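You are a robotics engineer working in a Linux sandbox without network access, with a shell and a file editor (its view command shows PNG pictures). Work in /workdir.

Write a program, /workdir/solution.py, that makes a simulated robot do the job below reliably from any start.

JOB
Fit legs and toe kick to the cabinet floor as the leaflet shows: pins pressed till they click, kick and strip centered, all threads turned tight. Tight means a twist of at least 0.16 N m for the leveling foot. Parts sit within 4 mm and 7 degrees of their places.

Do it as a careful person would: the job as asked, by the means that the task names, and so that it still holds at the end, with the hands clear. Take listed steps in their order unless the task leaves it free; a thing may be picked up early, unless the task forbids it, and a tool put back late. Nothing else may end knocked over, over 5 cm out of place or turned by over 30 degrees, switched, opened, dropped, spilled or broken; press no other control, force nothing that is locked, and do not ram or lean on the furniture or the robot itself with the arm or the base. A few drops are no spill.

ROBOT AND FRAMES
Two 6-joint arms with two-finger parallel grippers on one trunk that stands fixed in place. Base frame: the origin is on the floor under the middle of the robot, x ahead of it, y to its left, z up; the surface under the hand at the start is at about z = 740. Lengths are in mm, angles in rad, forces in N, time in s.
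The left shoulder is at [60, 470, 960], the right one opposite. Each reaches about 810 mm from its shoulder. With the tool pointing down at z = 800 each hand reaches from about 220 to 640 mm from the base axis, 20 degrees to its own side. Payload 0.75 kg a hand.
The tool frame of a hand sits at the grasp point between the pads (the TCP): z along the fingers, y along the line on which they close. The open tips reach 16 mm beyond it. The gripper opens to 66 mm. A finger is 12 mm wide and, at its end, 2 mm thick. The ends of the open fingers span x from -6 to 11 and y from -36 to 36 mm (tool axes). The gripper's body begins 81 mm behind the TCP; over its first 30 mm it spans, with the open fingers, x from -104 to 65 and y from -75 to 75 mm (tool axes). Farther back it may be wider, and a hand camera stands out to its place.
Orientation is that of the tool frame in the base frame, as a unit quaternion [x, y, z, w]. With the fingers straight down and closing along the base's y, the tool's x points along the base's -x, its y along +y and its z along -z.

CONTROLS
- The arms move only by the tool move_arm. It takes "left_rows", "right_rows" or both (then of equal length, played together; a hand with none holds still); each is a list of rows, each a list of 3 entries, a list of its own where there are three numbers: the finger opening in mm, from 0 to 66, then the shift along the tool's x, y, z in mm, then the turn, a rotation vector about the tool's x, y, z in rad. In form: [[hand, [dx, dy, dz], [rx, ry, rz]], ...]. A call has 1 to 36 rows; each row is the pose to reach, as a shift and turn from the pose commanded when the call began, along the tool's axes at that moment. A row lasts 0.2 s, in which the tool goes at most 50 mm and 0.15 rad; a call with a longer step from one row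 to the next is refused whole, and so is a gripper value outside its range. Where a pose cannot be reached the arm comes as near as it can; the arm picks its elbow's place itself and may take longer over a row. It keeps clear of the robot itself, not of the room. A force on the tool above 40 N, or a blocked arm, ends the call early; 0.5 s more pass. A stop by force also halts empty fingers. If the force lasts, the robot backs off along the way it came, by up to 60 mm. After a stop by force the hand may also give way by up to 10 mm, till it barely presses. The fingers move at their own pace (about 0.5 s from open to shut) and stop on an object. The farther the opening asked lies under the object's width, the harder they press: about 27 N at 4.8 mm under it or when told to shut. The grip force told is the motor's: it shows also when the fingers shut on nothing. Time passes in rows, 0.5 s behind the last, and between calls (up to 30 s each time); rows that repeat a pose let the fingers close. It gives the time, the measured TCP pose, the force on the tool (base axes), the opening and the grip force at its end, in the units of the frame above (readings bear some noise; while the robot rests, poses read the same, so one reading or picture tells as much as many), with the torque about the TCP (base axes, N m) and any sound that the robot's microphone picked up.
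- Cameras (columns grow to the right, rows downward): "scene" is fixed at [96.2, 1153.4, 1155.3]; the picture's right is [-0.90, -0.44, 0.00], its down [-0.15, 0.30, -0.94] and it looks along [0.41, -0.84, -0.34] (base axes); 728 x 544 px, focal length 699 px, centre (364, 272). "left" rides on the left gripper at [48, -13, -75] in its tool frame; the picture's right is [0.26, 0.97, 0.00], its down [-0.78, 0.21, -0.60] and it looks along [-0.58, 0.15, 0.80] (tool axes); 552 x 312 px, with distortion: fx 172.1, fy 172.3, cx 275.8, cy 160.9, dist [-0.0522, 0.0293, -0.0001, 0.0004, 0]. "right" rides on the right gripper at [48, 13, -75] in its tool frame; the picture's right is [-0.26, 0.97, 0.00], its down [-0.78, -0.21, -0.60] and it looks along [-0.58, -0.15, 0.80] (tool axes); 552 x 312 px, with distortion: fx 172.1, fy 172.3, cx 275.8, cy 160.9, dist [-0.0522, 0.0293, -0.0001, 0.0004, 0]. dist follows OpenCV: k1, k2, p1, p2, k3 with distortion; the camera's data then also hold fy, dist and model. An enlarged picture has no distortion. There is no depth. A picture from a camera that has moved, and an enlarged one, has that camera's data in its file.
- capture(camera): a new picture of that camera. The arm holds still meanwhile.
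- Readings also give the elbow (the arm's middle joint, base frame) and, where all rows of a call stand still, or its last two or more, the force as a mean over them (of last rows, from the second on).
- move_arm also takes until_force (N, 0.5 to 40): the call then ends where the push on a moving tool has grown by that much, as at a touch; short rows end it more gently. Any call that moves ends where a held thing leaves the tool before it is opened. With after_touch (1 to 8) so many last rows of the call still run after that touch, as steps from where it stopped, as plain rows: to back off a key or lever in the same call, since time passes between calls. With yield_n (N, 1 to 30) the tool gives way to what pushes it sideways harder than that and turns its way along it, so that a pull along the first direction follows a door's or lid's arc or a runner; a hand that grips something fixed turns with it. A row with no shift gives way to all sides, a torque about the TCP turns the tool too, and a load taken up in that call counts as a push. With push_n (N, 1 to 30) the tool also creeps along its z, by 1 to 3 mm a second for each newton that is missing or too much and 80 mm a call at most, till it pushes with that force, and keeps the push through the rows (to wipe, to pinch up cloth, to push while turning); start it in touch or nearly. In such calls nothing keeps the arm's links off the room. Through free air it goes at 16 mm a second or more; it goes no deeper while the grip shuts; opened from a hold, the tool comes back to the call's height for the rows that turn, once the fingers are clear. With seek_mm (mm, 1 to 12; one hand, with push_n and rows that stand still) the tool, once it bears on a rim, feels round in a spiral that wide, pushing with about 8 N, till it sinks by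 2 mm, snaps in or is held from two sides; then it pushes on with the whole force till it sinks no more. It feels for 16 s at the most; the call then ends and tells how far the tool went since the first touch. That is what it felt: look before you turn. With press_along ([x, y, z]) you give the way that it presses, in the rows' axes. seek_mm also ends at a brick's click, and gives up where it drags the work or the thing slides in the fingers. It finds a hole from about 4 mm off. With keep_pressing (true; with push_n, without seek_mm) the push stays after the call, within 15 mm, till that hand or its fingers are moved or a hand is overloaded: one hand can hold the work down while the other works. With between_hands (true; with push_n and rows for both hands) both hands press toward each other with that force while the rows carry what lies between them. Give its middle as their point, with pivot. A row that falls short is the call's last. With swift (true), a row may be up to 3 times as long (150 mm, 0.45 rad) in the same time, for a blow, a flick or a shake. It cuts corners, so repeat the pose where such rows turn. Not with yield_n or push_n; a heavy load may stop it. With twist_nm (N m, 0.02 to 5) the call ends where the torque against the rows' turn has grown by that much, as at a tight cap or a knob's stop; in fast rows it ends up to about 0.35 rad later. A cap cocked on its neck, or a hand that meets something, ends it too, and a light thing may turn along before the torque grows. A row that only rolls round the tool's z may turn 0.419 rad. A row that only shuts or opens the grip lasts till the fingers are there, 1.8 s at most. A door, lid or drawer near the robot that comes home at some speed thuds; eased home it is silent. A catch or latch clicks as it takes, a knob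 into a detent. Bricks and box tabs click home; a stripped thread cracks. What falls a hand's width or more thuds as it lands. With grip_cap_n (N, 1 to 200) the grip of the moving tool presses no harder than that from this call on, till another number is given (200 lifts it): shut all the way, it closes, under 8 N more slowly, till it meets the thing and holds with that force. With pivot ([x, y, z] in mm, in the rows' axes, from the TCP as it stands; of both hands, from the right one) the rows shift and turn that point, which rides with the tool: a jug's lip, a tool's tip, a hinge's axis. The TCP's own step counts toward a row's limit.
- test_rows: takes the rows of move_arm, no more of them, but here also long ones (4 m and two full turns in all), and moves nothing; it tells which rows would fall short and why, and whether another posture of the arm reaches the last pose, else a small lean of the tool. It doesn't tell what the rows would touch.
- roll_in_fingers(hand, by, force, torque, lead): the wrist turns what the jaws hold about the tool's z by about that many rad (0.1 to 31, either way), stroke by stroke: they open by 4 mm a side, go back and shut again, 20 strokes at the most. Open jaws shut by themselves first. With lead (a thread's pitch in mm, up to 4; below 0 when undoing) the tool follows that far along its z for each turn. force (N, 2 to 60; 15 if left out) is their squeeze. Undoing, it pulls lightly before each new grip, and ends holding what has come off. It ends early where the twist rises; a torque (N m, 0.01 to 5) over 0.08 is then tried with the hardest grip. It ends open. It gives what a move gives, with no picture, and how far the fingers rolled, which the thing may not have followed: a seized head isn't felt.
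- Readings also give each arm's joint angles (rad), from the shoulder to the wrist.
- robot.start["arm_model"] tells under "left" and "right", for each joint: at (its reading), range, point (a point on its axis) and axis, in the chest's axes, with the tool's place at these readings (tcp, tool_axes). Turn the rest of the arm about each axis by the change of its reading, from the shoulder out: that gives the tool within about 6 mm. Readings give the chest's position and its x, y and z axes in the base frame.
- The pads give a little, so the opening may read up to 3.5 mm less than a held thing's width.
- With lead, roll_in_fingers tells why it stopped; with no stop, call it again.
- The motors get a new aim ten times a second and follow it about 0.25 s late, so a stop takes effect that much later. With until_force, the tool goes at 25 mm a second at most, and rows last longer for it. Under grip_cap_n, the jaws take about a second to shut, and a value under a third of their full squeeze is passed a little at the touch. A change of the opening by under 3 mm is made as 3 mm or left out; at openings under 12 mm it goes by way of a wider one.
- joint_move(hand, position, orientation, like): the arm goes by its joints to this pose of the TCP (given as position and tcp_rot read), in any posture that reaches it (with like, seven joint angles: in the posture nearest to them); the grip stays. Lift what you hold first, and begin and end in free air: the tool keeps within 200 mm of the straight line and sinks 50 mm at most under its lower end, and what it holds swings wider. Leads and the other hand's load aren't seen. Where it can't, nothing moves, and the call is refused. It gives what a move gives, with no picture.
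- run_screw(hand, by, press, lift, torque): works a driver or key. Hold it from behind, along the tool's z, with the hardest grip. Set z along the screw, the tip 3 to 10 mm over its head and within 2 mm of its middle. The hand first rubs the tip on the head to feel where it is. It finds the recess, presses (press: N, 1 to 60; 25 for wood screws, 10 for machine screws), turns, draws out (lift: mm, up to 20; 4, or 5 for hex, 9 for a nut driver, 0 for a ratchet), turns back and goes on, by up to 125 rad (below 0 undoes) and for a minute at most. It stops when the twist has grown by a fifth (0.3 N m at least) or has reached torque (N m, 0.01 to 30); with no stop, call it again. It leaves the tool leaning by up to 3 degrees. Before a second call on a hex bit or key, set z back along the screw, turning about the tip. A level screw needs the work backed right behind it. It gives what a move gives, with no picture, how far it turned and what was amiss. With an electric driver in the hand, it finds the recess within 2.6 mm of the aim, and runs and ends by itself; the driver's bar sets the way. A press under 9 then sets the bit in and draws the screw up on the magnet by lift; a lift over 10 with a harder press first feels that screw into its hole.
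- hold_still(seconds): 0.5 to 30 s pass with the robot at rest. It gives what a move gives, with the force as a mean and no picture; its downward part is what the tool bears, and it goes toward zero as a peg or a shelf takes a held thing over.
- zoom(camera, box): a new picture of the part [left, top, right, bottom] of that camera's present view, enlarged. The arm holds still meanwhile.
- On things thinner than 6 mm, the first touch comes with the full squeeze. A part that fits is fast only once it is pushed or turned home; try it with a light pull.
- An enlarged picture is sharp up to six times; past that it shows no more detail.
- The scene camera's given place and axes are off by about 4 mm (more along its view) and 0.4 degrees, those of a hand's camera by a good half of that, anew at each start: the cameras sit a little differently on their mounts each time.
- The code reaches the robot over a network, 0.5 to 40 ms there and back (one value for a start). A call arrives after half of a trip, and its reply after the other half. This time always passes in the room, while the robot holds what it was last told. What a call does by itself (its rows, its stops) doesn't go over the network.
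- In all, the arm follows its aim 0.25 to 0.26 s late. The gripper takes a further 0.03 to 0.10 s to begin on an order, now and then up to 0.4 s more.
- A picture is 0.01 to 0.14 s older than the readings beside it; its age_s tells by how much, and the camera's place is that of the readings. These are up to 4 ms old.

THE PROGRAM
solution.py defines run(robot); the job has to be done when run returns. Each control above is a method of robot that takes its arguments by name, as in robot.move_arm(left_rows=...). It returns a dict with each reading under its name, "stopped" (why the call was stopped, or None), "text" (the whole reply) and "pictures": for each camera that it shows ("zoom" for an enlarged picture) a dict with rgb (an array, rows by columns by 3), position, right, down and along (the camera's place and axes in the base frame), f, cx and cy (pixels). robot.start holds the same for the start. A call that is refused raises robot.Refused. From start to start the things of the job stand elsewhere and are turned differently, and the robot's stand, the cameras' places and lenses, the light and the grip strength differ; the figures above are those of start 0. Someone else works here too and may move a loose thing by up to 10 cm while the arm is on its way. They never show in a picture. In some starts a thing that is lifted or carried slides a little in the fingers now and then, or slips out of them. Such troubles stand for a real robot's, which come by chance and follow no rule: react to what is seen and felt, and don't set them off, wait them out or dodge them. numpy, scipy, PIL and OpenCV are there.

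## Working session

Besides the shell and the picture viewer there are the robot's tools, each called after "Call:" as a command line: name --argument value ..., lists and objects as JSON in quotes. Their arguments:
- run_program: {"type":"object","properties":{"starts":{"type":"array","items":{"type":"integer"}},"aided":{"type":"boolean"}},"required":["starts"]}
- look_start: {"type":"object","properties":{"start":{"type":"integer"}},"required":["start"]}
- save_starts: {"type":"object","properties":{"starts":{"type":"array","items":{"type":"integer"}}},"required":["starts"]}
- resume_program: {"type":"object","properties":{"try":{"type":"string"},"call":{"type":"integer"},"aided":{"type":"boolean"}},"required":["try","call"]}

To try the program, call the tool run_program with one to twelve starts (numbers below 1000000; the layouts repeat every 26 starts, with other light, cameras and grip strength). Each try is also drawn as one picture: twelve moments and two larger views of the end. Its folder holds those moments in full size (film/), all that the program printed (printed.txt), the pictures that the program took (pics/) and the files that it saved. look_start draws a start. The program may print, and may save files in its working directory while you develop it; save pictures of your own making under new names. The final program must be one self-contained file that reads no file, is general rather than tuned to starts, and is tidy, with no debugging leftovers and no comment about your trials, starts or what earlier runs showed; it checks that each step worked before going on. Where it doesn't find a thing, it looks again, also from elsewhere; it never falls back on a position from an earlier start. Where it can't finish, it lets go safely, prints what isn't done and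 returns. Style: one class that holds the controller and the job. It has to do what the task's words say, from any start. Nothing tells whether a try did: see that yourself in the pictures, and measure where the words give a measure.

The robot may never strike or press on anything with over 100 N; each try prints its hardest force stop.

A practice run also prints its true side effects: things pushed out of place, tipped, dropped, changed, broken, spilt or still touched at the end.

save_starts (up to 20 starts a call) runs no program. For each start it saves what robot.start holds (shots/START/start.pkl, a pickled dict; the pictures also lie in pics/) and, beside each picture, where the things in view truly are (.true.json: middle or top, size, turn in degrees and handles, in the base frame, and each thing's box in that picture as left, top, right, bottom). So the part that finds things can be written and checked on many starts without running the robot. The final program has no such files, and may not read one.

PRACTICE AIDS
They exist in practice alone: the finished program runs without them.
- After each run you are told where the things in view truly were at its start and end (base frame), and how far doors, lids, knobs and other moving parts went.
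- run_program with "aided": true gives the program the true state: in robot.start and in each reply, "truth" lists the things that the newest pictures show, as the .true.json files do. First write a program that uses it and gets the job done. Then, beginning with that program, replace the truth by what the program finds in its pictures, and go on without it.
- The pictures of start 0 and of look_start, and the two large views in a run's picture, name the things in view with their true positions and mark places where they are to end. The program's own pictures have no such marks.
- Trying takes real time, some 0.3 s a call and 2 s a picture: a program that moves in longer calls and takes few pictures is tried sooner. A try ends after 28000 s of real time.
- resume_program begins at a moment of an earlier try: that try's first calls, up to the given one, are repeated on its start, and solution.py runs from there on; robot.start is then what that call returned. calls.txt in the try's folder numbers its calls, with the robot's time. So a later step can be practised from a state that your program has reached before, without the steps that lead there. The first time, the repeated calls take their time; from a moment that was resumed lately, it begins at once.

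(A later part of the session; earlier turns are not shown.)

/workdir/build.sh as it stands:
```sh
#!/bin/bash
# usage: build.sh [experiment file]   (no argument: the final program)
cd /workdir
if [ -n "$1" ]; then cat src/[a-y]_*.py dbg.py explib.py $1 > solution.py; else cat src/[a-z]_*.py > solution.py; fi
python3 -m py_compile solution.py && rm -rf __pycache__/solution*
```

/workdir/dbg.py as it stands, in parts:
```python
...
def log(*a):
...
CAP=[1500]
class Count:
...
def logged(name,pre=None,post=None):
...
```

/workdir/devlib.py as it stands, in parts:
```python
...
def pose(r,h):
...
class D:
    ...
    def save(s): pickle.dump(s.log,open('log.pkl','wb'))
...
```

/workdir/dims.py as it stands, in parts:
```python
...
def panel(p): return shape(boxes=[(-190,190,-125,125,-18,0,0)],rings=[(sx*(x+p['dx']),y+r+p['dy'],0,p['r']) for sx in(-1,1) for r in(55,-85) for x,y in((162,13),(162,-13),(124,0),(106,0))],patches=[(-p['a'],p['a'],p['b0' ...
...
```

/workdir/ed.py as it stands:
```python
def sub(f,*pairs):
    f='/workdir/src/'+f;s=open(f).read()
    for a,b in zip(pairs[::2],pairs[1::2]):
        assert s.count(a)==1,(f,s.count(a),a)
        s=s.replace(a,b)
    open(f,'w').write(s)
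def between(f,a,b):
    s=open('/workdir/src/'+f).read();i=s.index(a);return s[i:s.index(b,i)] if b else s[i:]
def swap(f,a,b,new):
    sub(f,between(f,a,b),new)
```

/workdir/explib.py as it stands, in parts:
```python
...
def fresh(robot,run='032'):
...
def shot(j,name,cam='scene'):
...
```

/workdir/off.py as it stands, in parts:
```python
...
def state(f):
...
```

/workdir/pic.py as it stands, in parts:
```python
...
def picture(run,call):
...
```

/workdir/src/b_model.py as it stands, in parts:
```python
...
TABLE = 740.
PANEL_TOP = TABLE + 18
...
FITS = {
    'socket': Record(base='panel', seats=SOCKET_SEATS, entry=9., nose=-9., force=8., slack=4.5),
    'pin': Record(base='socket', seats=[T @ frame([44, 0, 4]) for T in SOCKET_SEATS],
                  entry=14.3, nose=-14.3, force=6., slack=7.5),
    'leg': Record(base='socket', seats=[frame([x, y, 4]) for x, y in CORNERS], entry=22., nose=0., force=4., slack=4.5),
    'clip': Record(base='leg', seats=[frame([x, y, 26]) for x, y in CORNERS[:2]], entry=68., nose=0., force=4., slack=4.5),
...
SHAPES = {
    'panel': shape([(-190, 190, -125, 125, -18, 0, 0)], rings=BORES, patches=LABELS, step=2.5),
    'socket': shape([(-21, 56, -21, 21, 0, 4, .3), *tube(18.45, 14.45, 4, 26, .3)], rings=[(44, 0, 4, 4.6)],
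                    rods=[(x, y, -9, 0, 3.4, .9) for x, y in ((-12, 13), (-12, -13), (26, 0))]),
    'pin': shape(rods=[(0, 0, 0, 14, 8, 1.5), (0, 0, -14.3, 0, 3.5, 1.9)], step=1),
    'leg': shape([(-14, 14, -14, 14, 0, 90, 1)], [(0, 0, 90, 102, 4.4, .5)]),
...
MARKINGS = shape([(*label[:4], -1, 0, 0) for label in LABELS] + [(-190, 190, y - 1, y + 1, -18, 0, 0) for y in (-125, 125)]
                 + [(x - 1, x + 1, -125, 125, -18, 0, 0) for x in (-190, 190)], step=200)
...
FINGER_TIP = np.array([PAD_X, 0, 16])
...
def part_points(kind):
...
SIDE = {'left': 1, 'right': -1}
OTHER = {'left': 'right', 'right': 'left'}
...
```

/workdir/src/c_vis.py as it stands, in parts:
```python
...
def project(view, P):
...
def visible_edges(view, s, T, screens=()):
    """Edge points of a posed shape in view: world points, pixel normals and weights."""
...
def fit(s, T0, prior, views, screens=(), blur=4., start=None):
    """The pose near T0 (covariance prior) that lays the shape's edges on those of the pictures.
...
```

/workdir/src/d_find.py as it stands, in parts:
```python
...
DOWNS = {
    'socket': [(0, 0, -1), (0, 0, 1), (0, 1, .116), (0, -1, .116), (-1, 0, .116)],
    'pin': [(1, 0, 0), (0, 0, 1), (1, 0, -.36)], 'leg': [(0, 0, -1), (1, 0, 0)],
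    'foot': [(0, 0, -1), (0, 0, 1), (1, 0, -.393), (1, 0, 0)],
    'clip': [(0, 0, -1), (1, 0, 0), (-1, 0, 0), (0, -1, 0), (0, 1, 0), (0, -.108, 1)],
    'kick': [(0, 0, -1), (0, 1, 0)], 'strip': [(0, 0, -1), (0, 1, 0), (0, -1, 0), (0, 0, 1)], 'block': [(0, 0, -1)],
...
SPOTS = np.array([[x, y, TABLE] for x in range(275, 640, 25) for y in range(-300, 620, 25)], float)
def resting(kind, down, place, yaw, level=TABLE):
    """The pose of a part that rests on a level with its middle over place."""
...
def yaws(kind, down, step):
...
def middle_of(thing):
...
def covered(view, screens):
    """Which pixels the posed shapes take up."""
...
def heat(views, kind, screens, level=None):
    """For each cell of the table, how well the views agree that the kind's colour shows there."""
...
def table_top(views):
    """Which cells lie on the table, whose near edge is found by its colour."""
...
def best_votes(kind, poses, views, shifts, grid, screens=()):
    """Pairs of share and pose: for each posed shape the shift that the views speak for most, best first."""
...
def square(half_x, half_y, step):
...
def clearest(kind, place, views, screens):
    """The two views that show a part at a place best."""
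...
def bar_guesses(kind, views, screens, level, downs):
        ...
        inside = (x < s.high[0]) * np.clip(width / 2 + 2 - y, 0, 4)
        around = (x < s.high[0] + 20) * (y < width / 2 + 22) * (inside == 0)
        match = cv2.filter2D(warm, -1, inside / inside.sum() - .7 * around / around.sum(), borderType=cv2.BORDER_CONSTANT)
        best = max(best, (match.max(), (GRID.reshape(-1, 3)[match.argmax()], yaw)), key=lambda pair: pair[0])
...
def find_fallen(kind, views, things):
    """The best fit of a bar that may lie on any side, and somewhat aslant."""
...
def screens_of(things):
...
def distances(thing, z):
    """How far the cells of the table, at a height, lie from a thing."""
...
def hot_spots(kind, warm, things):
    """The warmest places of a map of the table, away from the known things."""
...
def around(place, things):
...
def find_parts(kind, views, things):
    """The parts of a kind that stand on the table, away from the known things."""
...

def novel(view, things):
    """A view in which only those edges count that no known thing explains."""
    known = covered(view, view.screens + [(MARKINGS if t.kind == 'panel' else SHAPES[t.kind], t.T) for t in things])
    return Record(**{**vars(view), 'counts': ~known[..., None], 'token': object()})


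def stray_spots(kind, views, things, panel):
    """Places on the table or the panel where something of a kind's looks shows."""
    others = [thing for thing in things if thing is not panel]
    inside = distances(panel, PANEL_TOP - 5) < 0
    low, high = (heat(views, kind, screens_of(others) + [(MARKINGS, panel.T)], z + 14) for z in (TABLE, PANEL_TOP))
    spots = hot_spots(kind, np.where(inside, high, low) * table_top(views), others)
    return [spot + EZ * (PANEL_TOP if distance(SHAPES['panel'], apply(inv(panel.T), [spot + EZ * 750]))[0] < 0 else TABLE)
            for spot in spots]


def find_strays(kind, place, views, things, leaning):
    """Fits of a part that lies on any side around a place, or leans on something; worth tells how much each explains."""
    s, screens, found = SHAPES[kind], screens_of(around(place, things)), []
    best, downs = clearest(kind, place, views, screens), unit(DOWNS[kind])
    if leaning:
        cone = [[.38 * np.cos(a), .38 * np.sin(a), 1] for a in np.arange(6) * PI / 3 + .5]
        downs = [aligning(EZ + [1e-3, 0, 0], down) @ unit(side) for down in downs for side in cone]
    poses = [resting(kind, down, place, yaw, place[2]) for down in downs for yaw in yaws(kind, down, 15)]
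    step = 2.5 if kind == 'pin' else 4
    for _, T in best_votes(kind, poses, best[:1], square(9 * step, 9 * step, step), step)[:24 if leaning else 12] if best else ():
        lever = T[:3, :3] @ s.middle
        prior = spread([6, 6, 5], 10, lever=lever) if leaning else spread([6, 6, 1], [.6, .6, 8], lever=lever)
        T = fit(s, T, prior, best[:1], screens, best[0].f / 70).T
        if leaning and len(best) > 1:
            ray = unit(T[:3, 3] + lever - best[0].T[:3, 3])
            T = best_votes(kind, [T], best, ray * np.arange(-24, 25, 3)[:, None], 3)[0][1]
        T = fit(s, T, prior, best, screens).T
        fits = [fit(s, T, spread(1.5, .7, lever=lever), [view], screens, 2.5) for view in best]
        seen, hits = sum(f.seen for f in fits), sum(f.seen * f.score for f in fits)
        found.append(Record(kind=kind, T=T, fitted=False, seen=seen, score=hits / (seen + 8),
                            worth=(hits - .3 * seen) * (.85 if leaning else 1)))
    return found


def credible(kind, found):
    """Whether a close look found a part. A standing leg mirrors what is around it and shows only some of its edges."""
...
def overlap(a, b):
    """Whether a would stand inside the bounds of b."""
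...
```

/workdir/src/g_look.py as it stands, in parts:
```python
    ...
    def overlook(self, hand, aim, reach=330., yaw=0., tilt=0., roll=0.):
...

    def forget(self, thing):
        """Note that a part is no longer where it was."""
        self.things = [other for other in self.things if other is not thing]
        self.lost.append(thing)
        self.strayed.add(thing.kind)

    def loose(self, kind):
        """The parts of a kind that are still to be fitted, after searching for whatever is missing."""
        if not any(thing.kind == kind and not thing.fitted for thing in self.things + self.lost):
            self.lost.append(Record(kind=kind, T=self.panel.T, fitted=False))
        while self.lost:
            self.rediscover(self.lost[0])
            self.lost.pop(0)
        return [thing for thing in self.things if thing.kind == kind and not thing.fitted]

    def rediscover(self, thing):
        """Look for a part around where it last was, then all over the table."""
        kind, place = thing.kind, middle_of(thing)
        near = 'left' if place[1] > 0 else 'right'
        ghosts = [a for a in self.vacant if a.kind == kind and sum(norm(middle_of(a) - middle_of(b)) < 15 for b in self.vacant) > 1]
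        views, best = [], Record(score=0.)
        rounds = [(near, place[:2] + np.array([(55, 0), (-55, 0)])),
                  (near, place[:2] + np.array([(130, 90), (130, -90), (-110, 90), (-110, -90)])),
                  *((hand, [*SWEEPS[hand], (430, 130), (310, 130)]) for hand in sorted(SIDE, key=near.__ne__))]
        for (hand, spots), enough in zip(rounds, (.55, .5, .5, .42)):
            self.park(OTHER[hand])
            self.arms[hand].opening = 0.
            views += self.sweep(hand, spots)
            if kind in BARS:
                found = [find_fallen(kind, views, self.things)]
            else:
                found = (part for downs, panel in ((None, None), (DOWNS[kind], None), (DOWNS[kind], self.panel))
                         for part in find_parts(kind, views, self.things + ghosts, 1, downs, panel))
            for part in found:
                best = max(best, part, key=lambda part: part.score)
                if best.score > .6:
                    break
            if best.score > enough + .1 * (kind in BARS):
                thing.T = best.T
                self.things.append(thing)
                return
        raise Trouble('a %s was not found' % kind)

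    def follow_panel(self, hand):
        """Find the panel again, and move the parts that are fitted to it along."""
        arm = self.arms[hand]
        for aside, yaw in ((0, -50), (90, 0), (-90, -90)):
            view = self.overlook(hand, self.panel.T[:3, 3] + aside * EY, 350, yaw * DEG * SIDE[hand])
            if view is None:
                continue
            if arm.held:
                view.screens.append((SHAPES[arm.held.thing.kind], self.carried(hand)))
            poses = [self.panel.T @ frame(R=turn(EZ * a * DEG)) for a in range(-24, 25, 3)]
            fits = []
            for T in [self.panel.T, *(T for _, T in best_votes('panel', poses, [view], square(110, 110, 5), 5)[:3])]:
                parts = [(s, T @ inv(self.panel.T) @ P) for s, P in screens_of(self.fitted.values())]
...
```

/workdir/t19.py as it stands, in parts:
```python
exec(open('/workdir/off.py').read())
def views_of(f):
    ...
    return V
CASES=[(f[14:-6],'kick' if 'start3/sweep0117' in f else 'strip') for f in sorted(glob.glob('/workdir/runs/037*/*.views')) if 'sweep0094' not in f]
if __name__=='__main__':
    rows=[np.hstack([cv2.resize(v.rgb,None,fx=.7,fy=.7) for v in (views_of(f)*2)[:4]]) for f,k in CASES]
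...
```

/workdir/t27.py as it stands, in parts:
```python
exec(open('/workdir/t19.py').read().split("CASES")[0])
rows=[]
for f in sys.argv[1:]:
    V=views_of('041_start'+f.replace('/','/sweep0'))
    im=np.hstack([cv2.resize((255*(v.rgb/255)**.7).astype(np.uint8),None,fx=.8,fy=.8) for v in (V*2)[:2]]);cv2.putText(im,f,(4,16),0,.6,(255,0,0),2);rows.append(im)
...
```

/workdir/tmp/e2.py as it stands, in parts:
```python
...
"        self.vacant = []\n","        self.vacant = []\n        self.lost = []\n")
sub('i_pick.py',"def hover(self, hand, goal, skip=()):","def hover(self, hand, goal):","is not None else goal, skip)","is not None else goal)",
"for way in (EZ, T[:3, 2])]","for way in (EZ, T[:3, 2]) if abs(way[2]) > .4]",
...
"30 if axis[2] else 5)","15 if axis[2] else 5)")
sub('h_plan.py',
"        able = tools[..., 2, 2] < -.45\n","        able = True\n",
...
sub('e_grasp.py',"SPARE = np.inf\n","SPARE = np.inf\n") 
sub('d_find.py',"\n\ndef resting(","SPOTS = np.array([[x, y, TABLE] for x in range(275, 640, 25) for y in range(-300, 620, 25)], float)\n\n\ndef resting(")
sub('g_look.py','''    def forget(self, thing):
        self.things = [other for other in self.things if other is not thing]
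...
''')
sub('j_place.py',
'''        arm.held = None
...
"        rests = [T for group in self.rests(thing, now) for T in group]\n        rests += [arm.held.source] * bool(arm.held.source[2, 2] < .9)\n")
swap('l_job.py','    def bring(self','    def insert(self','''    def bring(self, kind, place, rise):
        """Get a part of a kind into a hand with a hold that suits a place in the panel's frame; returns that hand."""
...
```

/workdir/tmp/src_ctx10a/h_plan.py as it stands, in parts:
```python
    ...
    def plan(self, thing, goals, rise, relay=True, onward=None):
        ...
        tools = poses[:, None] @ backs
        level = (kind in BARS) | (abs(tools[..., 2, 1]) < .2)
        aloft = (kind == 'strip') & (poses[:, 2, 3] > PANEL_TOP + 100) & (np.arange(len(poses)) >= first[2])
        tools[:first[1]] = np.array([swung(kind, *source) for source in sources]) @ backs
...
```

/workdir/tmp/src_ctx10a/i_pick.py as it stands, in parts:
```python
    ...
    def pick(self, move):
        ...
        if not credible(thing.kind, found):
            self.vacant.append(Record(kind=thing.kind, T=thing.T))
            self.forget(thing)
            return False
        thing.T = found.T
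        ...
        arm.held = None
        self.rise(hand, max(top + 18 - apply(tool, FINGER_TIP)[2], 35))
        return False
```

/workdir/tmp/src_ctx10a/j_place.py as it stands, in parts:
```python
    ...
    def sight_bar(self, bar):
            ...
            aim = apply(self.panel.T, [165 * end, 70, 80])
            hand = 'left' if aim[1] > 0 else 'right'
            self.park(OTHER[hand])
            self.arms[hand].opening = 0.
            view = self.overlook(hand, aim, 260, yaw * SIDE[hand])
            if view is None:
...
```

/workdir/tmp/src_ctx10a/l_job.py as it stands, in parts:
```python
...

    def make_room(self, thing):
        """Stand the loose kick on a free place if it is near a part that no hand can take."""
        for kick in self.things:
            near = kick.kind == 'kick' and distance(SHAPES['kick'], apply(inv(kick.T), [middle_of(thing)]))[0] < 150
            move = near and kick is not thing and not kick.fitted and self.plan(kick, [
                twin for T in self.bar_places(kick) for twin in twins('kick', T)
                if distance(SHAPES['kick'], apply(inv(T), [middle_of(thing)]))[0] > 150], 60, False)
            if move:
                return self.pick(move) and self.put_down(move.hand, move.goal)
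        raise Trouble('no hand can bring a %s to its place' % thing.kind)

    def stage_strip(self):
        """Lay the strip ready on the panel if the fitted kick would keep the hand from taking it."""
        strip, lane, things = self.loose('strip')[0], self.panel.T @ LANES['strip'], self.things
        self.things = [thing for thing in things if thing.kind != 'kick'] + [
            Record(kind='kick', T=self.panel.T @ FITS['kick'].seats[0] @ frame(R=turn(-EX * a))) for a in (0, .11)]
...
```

```bash
cd /workdir && cat > tmp/e1.py <<'EOF'
import sys;sys.path.insert(0,'/workdir')
from ed import *
swap('d_find.py','def novel(','def credible(','''def novel(view, things):
    """A view in which only those edges count that no known thing explains."""
    known = covered(view, view.screens + [(MARKINGS if t.kind == 'panel' else SHAPES[t.kind], t.T) for t in things])
    return Record(**{**vars(view), 'counts': ~known[..., None], 'token': object(), 'plain': view})


def stray_spots(kind, views, things, panel):
    """Places on the table or the panel where something of a kind's looks shows."""
    others = [thing for thing in things if thing is not panel]
    inside = distances(panel, PANEL_TOP - 5) < 0
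    low, high = (heat(views, kind, screens_of(others) + [(MARKINGS, panel.T)], z + 14) for z in (TABLE, PANEL_TOP))
    spots = hot_spots(kind, np.where(inside, high, low) * table_top(views), others)
    return [grounded(spot, panel) for spot in spots]


def grounded(place, panel):
    """The point of the table or the panel under a place."""
    inside = (abs(apply(inv(panel.T), place)[:2]) < SHAPES['panel'].high[:2]).all()
    return np.r_[place[:2], PANEL_TOP if inside else TABLE]


def find_strays(kind, place, views, things):
    """Fits of a part that lies on any side around a place, or leans on something; worth tells how much each explains."""
    s, near, found = SHAPES[kind], around(place, things), []
    screens, step = screens_of(near), 2.5 if kind == 'pin' else 4
    best = clearest(kind, place, views, screens)
    cone = unit([[.38 * np.cos(a), .38 * np.sin(a), 1] for a in np.arange(6) * PI / 3 + .5])
    for leaning in (False, True) if best else ():
        downs = [aligning(EZ + [1e-3, 0, 0], down) @ side for down in DOWNS[kind] for side in cone] if leaning else DOWNS[kind]
        poses = [resting(kind, down, place, yaw, place[2]) for down in downs for yaw in yaws(kind, down, 15)]
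        for _, T in best_votes(kind, poses, best[:1], square(9 * step, 9 * step, step), step)[:24 if leaning else 14]:
            lever = T[:3, :3] @ s.middle
            prior = spread([6, 6, 5], 10, lever=lever) if leaning else spread([6, 6, 1], [.6, .6, 8], lever=lever)
            T = fit(s, T, prior, best[:1], screens, best[0].f / 70).T
            if leaning and len(best) > 1:
                ray = unit(T[:3, 3] + lever - best[0].T[:3, 3])
                T = best_votes(kind, [T], best, ray * np.arange(-24, 25, 3)[:, None], 3)[0][1]
            part = Record(kind=kind, T=fit(s, T, prior, best, screens).T, fitted=False)
            lowest = apply(part.T, part_points(kind))[:, 2].min()
            if TABLE - 4 < lowest < PANEL_TOP + 6 and not any(overlap(part, t) for t in near if t.kind == 'panel'):
                fits = [[fit(s, part.T, spread(1.5, .7, lever=lever), [v], screens, 2.5) for v in (view, view.plain)] for view in best]
                new, hits = np.sum([[f.seen * f.score for f in pair] for pair in fits], 0)
                seen = sum(plain.seen for _, plain in fits)
                part.score, part.worth = hits / (seen + 8), (.6 * new + .4 * hits - .32 * seen) * (.85 if leaning else 1)
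                found.append(part)
    return sorted(found, key=lambda part: -part.worth)


''')
swap('g_look.py','    def forget(','    def loose(','''    def forget(self, thing):
        """Note that a part is no longer where it was."""
        self.things = [other for other in self.things if other is not thing]
        self.lost.append(thing)
        self.strayed.add(thing.kind)

    def doubt(self, thing):
        """Note that a part could not be taken where it seemed to be."""
        self.vacant.append(Record(kind=thing.kind, T=thing.T))
        self.forget(thing)

    def tried(self, part):
        """Whether a part has twice been sought in vain in that very pose."""
        return sum(other.kind == part.kind and norm(middle_of(other) - middle_of(part)) < 15
                   and other.T[2, :3] @ part.T[2, :3] > .8 for other in self.vacant) > 1

''')
swap('g_look.py','    def rediscover(','    def follow_panel(','''    def rediscover(self, thing):
        """Look for a part around where it last was, then all over the table."""
        kind, place = thing.kind, middle_of(thing)
        near = 'left' if place[1] > 0 else 'right'
        views, seen, best = [], [], Record(score=0.)
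        rounds = [(near, place[:2] + np.array([(55, 0), (-55, 0)])),
                  (near, place[:2] + np.array([(130, 90), (130, -90), (-110, 90), (-110, -90)])),
                  *((hand, [*SWEEPS[hand], (430, 130), (310, 130)]) for hand in sorted(SIDE, key=near.__ne__))]
        for (hand, spots), enough in zip(rounds, (.55, .5, .5, .42)):
            self.free_view(hand)
            views += self.sweep(hand, spots)
            if kind in BARS:
                best = max(best, find_fallen(kind, views, self.things), key=lambda bar: bar.score)
            else:
                usual = [part for part in find_parts(kind, views, self.things) if not self.tried(part)]
                best = max(best, *usual, best, key=lambda part: part.score)
                if best.score < .66:
                    best = max(best, self.search(kind, views, seen, hand), key=lambda part: part.score)
            if best.score > enough + .1 * (kind in BARS) - .1 * (kind == 'leg'):
                thing.T = best.T
                self.things.append(thing)
                return
        raise Trouble('a %s was not found' % kind)

    def search(self, kind, views, seen, hand):
        """Look closely at the places where some views hint at a fallen part; seen lists those that were looked at."""
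        if not seen:
            self.follow_panel(hand)
        views, found = [novel(view, self.things) for view in views], [Record(score=0., worth=0.)]
        hints = [part for spot in stray_spots(kind, views, self.things, self.panel)[:5]
                 for part in find_strays(kind, spot, views, self.things)[:1]]
        for hint in sorted(hints, key=lambda part: -part.worth):
            place = grounded(middle_of(hint), self.panel)
            if len(found) > 2 or found[-1].score > .6 or any(norm(place - other) < 25 for other in seen):
                continue
            seen.append(place)
            hand, close = 'left' if place[1] > 60 else 'right', []
            self.free_view(hand)
            for yaw, roll in ((-.3, .3), (-.8, -.3)):
                tries = (self.overlook(hand, place, reach, yaw * SIDE[hand], 0, roll) for reach in (210, 270))
                close += [novel(view, self.things) for view in [next(filter(None, tries), None)] if view]
            found += [part for part in find_strays(kind, place, close, self.things) if not self.tried(part)][:1]
        return max(found, key=lambda part: part.worth)

    def free_view(self, hand):
        """Get the other hand and this one's fingers out of the picture."""
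        self.park(OTHER[hand])
        self.arms[hand].opening = 0.

''')
sub('j_place.py','''            hand = 'left' if aim[1] > 0 else 'right'
            self.park(OTHER[hand])
            self.arms[hand].opening = 0.
''','''            hand = 'left' if aim[1] > 0 else 'right'
            self.free_view(hand)
''','''        self.park(OTHER[hand])
        self.arms[hand].opening = 0.
        for attempt in range(3):''','''        self.free_view(hand)
        for attempt in range(3):''')
sub('i_pick.py','''            self.vacant.append(Record(kind=thing.kind, T=thing.T))
            self.forget(thing)
            return False''','''            self.doubt(thing)
            return False''','''        self.rise(hand, max(top + 18 - apply(tool, FINGER_TIP)[2], 35))
        return False''','''        self.doubt(thing)
        self.rise(hand, max(top + 18 - apply(tool, FINGER_TIP)[2], 35))
        return False''')
sub('h_plan.py','''        level = (kind in BARS) | (abs(tools[..., 2, 1]) < .2)
''','''        level = (kind in BARS) | (abs(tools[..., 2, 1]) < np.where(np.arange(len(poses)) < first[1], .6, .2)[:, None])
''')
swap('l_job.py','    def make_room(','    def stage_strip(','''    def make_room(self, thing):
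        """Stand the loose kick on a free place if it is near a part that no hand can take; or else look at the part anew."""
        def apart(T):
            return distance(SHAPES['kick'], apply(inv(T), [middle_of(thing)]))[0] > 150

        for kick in self.things:
            if kick.kind == 'kick' and kick is not thing and not kick.fitted and not apart(kick.T):
                goals = [twin for T in filter(apart, self.bar_places(kick)) for twin in twins('kick', T)]
                move = goals and self.plan(kick, goals, 60, False)
                if move:
                    return self.pick(move) and self.put_down(move.hand, move.goal)
        self.doubt(thing)
        raise Trouble('no hand can bring a %s to its place' % thing.kind)

''')
EOF
python3 tmp/e1.py && cat > t28.py <<'EOF'
exec(open('/workdir/t19.py').read().split("CASES")[0]);import re
CASES={'2/018':(463,-216),'7/017':(332,-47),'6/062':(345,131),'4/236':(555,432),'5/018':(397,280),'5/258':(342,80),'18/032':(405,-7),'18/124':(563,259),'3/106':(496,303)}
def load(c):
    f='041_start'+c.replace('/','/sweep0');j=state(f);return j,views_of(f),j.lost[0].kind,middle_of(j.lost[0])
def draw(v,parts):
    im=np.ascontiguousarray((255*(v.rgb/255)**.7*(.6+.4*v.counts)).astype(np.uint8))
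    for p,col in parts:
        for u in project(v,visible_edges(v,SHAPES[p.kind],p.T)[0])[0]: cv2.circle(im,(int(u[0]*16),int(u[1]*16)),8,col,-1,cv2.LINE_AA,4)
    return im
def desc(p): return '%s w%.0f s%.2f up%s'%(middle_of(p).round().astype(int),p.worth,p.score,p.T[2,:3].round(1))
if __name__=='__main__':
  ims=[]
  for c in sys.argv[1:] or CASES:
    j,V,kind,place=load(c);t0=time.time();us=find_parts(kind,V,j.things);t1=time.time();V=[novel(v,j.things) for v in V];spots=stray_spots(kind,V,j.things,j.panel)
    print(c,kind,'truth',CASES.get(c),'usual',[(middle_of(p).round(),round(p.score,2)) for p in us],'spots',[tuple(int(x) for x in s[:2]) for s in spots[:8]],len(spots))
    res=sorted([p for s in spots[:5] for p in find_strays(kind,s,V,j.things)[:1]],key=lambda p:-p.worth)
    for p in res[:4]: print('    ',desc(p))
    print('    t',round(t1-t0),round(time.time()-t1),flush=True)
    if res:
        v=clearest(kind,middle_of(res[0])-10*EZ,V,[])[0];ims.append(draw(v,[(res[0],(0,255,0))]))
  ims+=[0*ims[0]]*(-len(ims)%3);cv2.imwrite('m.jpg',np.vstack([np.hstack(ims[k:k+3]) for k in range(0,len(ims),3)])[...,::-1])
EOF
python3 t28.py
```

```text
2/018 leg truth (463, -216) usual [] spots [(464, -160), (460, -256), (444, -228), (452, -192), (492, -176), (476, -100), (316, -100), (352, -100)] 40
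     [ 467 -209  754] w20 s0.49 up[-1. -0. -0.]
     [ 467 -209  754] w20 s0.49 up[-1. -0. -0.]
     [ 467 -209  754] w13 s0.44 up[-1. -0. -0.]
     [ 467 -209  754] w13 s0.43 up[-1. -0. -0.]
    t 4 21
7/017 leg truth (332, -47) usual [] spots [(352, -84), (384, -80), (292, -204), (320, -80), (236, 96), (276, -312), (288, -76), (232, 20)] 40
     [347 -65 795] w23 s0.67 up[ 0.1 -0.3  1. ]
     [347 -65 795] w23 s0.67 up[ 0.1 -0.3  1. ]
     [347 -66 795] w22 s0.66 up[ 0.1 -0.3  0.9]
     [211  70 777] w17 s0.40 up[-0.8  0.6  0.1]
    t 4 16
6/062 leg truth (345, 131) usual [] spots [(376, -100), (328, 164), (396, 396), (356, 88), (344, 136), (408, -96), (556, -112), (424, -28)] 40
     [338 128 770] w121 s0.77 up[-1.  0.  0.]
     [338 128 769] w120 s0.77 up[-1. -0.  0.]
     [338 128 770] w120 s0.77 up[-1. -0.  0.]
     [424 424 759] w8 s0.44 up[-1.  -0.3 -0.1]
    t 3 18
4/236 clip truth (555, 432) usual [] spots [(540, 424), (572, 516), (536, 512), (544, 392), (508, 432), (504, 488), (572, 436), (480, 576)] 40
     [545 440 753] w46 s0.57 up[-0.   0.1 -1. ]
     [545 440 753] w46 s0.57 up[-0.   0.1 -1. ]
     [541 428 772] w41 s0.58 up[ 0. -1.  0.]
     [544 494 753] w34 s0.59 up[-0.   0.1 -1. ]
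    t 11 41
5/018 socket truth (397, 280) usual [] spots [(384, 312), (400, 264), (412, 296), (356, 296), (432, 268), (400, 340)] 6
     [393 289 768] w93 s0.74 up[ 0.5 -0.   0.9]
     [393 289 768] w93 s0.74 up[ 0.5 -0.   0.9]
     [393 289 768] w93 s0.74 up[ 0.5 -0.   0.9]
     [393 289 769] w92 s0.74 up[ 0.5 -0.   0.9]
    t 3 40
5/258 clip truth (342, 80) usual [] spots [(388, 332), (508, -192), (336, 96), (556, -216), (328, 64), (364, 308), (676, -248), (248, 144)] 40
     [344  87 773] w89 s0.67 up[-0. -0.  1.]
     [338  78 789] w72 s0.70 up[ 0. -1. -0.]
     [409 319 761] w18 s0.55 up[ 0.5 -0.   0.9]
     [ 514 -212  775] w6 s0.41 up[-0.3  0.9 -0.3]
    t 7 38
18/032 clip truth (405, -7) usual [] spots [(412, 0), (384, -24), (348, -156), (416, -32), (348, -108), (616, 232), (544, -276), (572, -172)] 40
     [405  -7 771] w177 s0.80 up[ 0. -0.  1.]
     [405  -7 771] w177 s0.80 up[-0. -0.  1.]
     [405  -7 770] w157 s0.81 up[ 0. -0.  1.]
     [ 356 -154  774] w-28 s0.11 up[0.1 0.9 0.4]
    t 6 39
18/124 socket truth (563, 259) usual [] spots [(556, 268), (556, 220), (620, -24), (624, 160), (612, 92), (604, 4), (608, 60), (628, 192)] 10
     [629 118 767] w20 s0.45 up[ 0.1  0.3 -0.9]
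     [579  92 771] w12 s0.31 up[ 0.   0.2 -1. ]
     [561 238 782] w-8 s0.37 up[ 1.  -0.2  0.1]
     [548 184 776] w-9 s0.33 up[-0.1  1.  -0.2]
    t 5 37
3/106 socket truth (496, 303) usual [(array([303., 358., 758.]), np.float64(0.79))] spots [(300, 360), (484, 316), (328, 344), (460, 340), (284, 388), (436, 364), (512, 300), (496, 268)] 13
     [493 303 764] w133 s0.77 up[ 0.2 -0.1  1. ]
     [493 303 764] w133 s0.77 up[ 0.2 -0.1  1. ]
     [303 358 758] w89 s0.79 up[ 0. -0.  1.]
     [303 358 758] w89 s0.79 up[ 0. -0.  1.]
    t 6 39
```

```bash
cd /workdir && python3 - <<'EOF'
from ed import *
sub('g_look.py','''                best = max(best, *usual, best, key=lambda part: part.score)
                if best.score < .66:''','''                best = max([best, *usual], key=lambda part: part.score)
                if best.score < .6:''')
EOF
ls runs/03[25]*/survey.state | tr '\n' ' '; echo; ls shots | tr '\n' ' '; echo; ls -d runs/041*; cat lint.py | head -30
```

```text
runs/032_start0/survey.state runs/032_start1/survey.state runs/032_start10/survey.state runs/032_start2/survey.state runs/032_start3/survey.state runs/032_start4/survey.state runs/032_start5/survey.state runs/032_start6/survey.state runs/032_start7/survey.state runs/032_start9/survey.state runs/035_start13/survey.state runs/035_start14/survey.state runs/035_start15/survey.state runs/035_start16/survey.state runs/035_start17/survey.state runs/035_start18/survey.state runs/035_start19/survey.state runs/035_start20/survey.state runs/035_start21/survey.state runs/035_start22/survey.state 
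0 1 10 11 12 13 14 15 16 17 18 19 2 20 21 22 3 4 5 6 7 8 9 
runs/041_start0
runs/041_start1
runs/041_start18
runs/041_start19
runs/041_start2
runs/041_start3
runs/041_start4
runs/041_start5
runs/041_start6
runs/041_start7
import ast,glob,inspect,builtins,types,re,dis
src=''.join(open(f).read() for f in sorted(glob.glob('/workdir/src/[a-z]_*.py')))
ns={};code=compile(src,'s','exec');exec(code,ns);C=ns['CabinetBase']
def walk(c):
    for i in dis.get_instructions(c):
        if i.opname in('LOAD_GLOBAL',) and i.argval not in ns and not hasattr(builtins,i.argval): print('undefined',i.argval,c.co_name)
    for k in c.co_consts:
        if isinstance(k,types.CodeType): walk(k)
walk(code)
tree=ast.parse(src)
for fn in ast.walk(tree):
    if isinstance(fn,ast.FunctionDef):
        local={n.name for n in ast.walk(fn) if isinstance(n,ast.FunctionDef) and n is not fn}
        stored={n.id for n in ast.walk(fn) if isinstance(n,ast.Name) and isinstance(n.ctx,ast.Store)}|{a.arg for a in fn.args.args}
        loaded={n.id for n in ast.walk(fn) if isinstance(n,ast.Name) and isinstance(n.ctx,ast.Load)}
        for n in stored-loaded-{'_','self'}: print('unused local',fn.name,n)
        for n in (stored|local)&set(ns): print('shadows',fn.name,n)
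for n in ast.walk(tree):
    if isinstance(n,ast.Call):
        f=None
        if isinstance(n.func,ast.Attribute) and isinstance(n.func.value,ast.Name) and n.func.value.id=='self':
            if not hasattr(C,n.func.attr): print('no method',n.func.attr);continue
            f=getattr(C,n.func.attr);extra=1
        elif isinstance(n.func,ast.Name) and isinstance(getattr(ns.get(n.func.id),'__wrapped__',ns.get(n.func.id)),types.FunctionType): f=ns[n.func.id];extra=0
        if f and not any(isinstance(a,ast.Starred) for a in n.args) and all(k.arg for k in n.keywords):
            try: inspect.signature(f).bind(*[0]*(len(n.args)+extra),**{k.arg:0 for k in n.keywords})
            except TypeError as e: print('line',n.lineno,f.__name__,e)
for name in [k for k in ns if not k.startswith('__')]+[k for k in vars(C) if not k.startswith('__')]:
    if len(re.findall(r'\b%s\b'%name,src))<2 and name!='run': print('unused',name)
for a in set(re.findall(r'\.(\w+)(?:, [\w.\[\]]+)* = ',src))|set(re.findall(r'[(, ](\w+)=',src)):
```

```bash
cd /workdir && cat t3.py; ls runs/032_start0 | head -50; grep -h "rediscover" runs/039*/log.txt runs/035*/log.txt | head -40
```

```text
exec(open('dv.py').read())
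NM={'leg socket':'socket','square leg':'leg','toe kick clip':'clip','toe kick':'kick','sealing strip':'strip','locking pin':'pin','leveling foot':'foot','cabinet floor panel':'panel'}
for run in sys.argv[1:]:
  things=[Record(**t) for t in pickle.load(open(f'runs/{run}/things.pkl','rb'))];TR=truth(run.split('start')[1]);o={}
  for t in things[1:]:
    m=middle_of(t);c=[u for u in TR if NM.get(u['name'])==t.kind];u=min(c,key=lambda u:norm(u['centre']-m)) if c else None
    d=m-u['centre'] if u else m
    o.setdefault(t.kind,[]).append('%.2f(%s)'%(getattr(t,'score',1),'%.0f,%.0f'%tuple(d[:2] if norm(d)<20 else m[:2])))
  print(run,' '.join(k+':'+' '.join(v) for k,v in o.items() if k!='stand'))
calls.txt
clip0.state
clip1.state
film.png
foot0.state
foot1.state
foot2.state
foot3.state
kick0.state
leg0.state
leg1.state
leg2.state
leg3.state
log.txt
moves.pkl
ov
pin0.state
pin1.state
pin2.state
pin3.state
printed.txt
replies.txt
socket0.state
socket1.state
socket2.state
socket3.state
solution.py
strip0.state
survey.state
[ 750 #146] rediscover socket [271.9 310.5 757.5]
[6630 #890] rediscover strip [357.   44.2 767.1]
[6897 #950] rediscover strip [437.2 702.  750.3]
[2497 #403] rediscover leg [ 296.7 -299.3  754. ]
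[ 589 #111] rediscover socket [542.6 435.  757.5]
[1126 #237] TROUBLE RuntimeError('a pin was not found') rediscover:1337 < loose:1307 < bring:2046 < insert:2101
[1342 #301] TROUBLE RuntimeError('a pin was not found') rediscover:1337 < loose:1307 < bring:2046 < insert:2101
[1536 #365] TROUBLE RuntimeError('a pin was not found') rediscover:1337 < loose:1307 < bring:2046 < insert:2101
[1760 #429] TROUBLE RuntimeError('a pin was not found') rediscover:1337 < loose:1307 < bring:2046 < insert:2101
[1982 #493] TROUBLE RuntimeError('a pin was not found') rediscover:1337 < loose:1307 < bring:2046 < insert:2101
[2186 #557] TROUBLE RuntimeError('a pin was not found') rediscover:1337 < loose:1307 < bring:2046 < insert:2101
[2360 #621] TROUBLE RuntimeError('a pin was not found') rediscover:1337 < loose:1307 < bring:2046 < insert:2101
[2533 #685] TROUBLE RuntimeError('a pin was not found') rediscover:1337 < loose:1307 < bring:2046 < insert:2101
[5660 #836] rediscover foot [301.9 421.9 752. ]
[2743 #426] rediscover clip [654.  490.8 754. ]
[2131 #286] rediscover pin [413.2 -57.  772.1]
[2664 #352] rediscover pin [ 410.6 -164.5  748. ]
[4579 #682] rediscover foot [ 625.7 -255.9  752. ]
[3966 #604] rediscover foot [ 672.6 -178.   752. ]
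[5659 #890] rediscover kick [552.  192.3 798. ]
[5909 #957] rediscover kick [551.2 194.2 798. ]
[6166 #1024] rediscover kick [551.  190.9 798. ]
[6421 #1091] rediscover kick [551.7 190.9 798. ]
[6674 #1158] rediscover kick [552.5 196.3 798. ]
[6894 #1225] rediscover kick [552.1 195.  798. ]
[7129 #1292] rediscover kick [551.3 194.6 798. ]
[7378 #1359] rediscover kick [551. 194. 798.]
[7602 #1426] rediscover kick [554.3 193.8 786. ]
[7850 #1493] rediscover kick [551.5 194.7 798. ]
[8095 #1560] rediscover kick [551.7 195.  798. ]
[8327 #1627] rediscover kick [551.7 193.9 798. ]
[8369 #1635] rediscover kick [523.3 199.9 780. ]
[8587 #1701] rediscover kick [549.7 187.5 798. ]
[8826 #1768] rediscover kick [556.4 195.3 786. ]
[9090 #1835] rediscover kick [551.5 193.6 798. ]
[9367 #1902] rediscover kick [557.4 197.  786. ]
[9608 #1969] rediscover kick [551.6 194.1 798. ]
[9656 #1977] rediscover kick [523.6 199.5 780. ]
[9892 #2045] rediscover kick [549.9 180.6 798. ]
[10129 #2112] rediscover kick [552.4 195.2 798. ]
```

```bash
cd /workdir && cat > exp.py <<'EOF'
def drop(j,hand,goal,rng):
    arm=j.arms[hand];route=j.route(hand,goal@inv(arm.held.T))
    if route is None:
        j.rise(hand,60);route=j.route(hand,goal@inv(arm.held.T)) or [arm.q,arm.q]
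    path=[q+j.lead(hand,q) for q in route]
    k=int(rng.integers(1,len(path)));j.follow(hand,path[:k],.6);arm.opening=66.;j.follow(hand,path[k:k+3],.6);j.set_fingers(hand,0)
    log('DROPPED',arm.held.thing.kind,j.carried(hand)[:3,3])
def aside(j,hand):
    global SPOTS
    keep=SPOTS;SPOTS=SPOTS[distance(SHAPES['panel'],apply(inv(j.panel.T),SPOTS+9*EZ))>0]
    try: j.lay_aside(hand)
    finally: SPOTS=keep
logged('search',None,lambda j,r,*a:log('SEARCH',r.score,r.worth,*((middle_of(r),r.T[2,:3]) if r.score else ())))
logged('doubt',lambda j,t:log('DOUBT',t.kind,middle_of(t)))
def run(robot):
    try: j=fresh(robot);CAP[0]=330
    except FileNotFoundError:
        j=CabinetBase(Count(robot));j.survey();j.n=int(abs(robot.start['left_position'][0]));CAP[0]=370
    rng=np.random.default_rng(j.n+100);SHOW[0]=0
    kinds=['socket','pin','leg','clip','foot'];kinds=kinds[j.n%5:]+kinds[:j.n%5];out=[]
    if j.n%3!=2: kinds.insert(0,'strip')
    try:
      for kind in kinds:
        if _n[0]>CAP[0]-70: break
        way=FITS[kind];place=way.seats[rng.integers(len(way.seats))];j.busy=None;j.lost=[];j.deadline=j.clock+700;dropped=None;log('STEP',kind)
        if kind=='strip': place=place@hooked('strip',1,1,way.entry)
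        for attempt in range(6):
            try:
                if attempt: j.recover()
                hand=j.bring(kind,place,35 if kind=='strip' else way.entry+30)
                if dropped is None:
                    drop(j,hand,j.panel.T@place@frame(EZ*(way.entry+20)),rng);dropped=_n[0];continue
                out.append('%s ok %d'%(kind,_n[0]-dropped));shot(j,kind+'held');aside(j,hand);break
            except j.mishaps as e:
                log('FAIL',repr(e));last=str(e)
                if 'not found' in last: out.append('%s FAIL %s'%(kind,last[:25]));j.recover();break
        else: out.append('%s FAIL6 %s'%(kind,last[:25]));j.recover()
        save(j,kind+'end')
    finally: print('; '.join(out))
EOF
python3 lint.py | grep -v "field unused"; ./build.sh exp.py && echo built; cp -r src tmp/src_ctx11a
```

```text
shadows bar_guesses around
longest line 135
built
```

```bash
cd /workdir && python3 - <<'EOF'
from ed import *
sub('d_find.py','''        around = (x < s.high[0] + 20)''','''        beside = (x < s.high[0] + 20)''','''- .7 * around / around.sum()''','''- .7 * beside / beside.sum()''')
EOF
python3 lint.py | grep -v "field unused"; ./build.sh exp.py && echo built
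cat > t29.py <<'EOF'
# dry check of rediscover/search control flow with stored views
exec(open('/workdir/t28.py').read().split("if __name__")[0])
j,V,kind,place=load('6/062');j.robot=None
it=iter(V*9)
j.sweep=lambda h,s:V;j.park=lambda h:None;j.follow_panel=lambda h:None;j.overlook=lambda *a:next(it)
for k,v in (('vacant',[]),('strayed',set())): vars(j).setdefault(k,v)
print([ (middle_of(t),t.T[2,:3]) for t in j.loose(kind)])
EOF
python3 t29.py
```

```text
longest line 135
built
[(array([ 407.2, -201.5,  791. ]), array([0., 0., 1.])), (array([ 590.5, -137.2,  791. ]), array([0., 0., 1.])), (array([644.1, -83.5, 791. ]), array([0., 0., 1.])), (array([338.4, 128. , 769.7]), array([-1., -0.,  0.]))]
```

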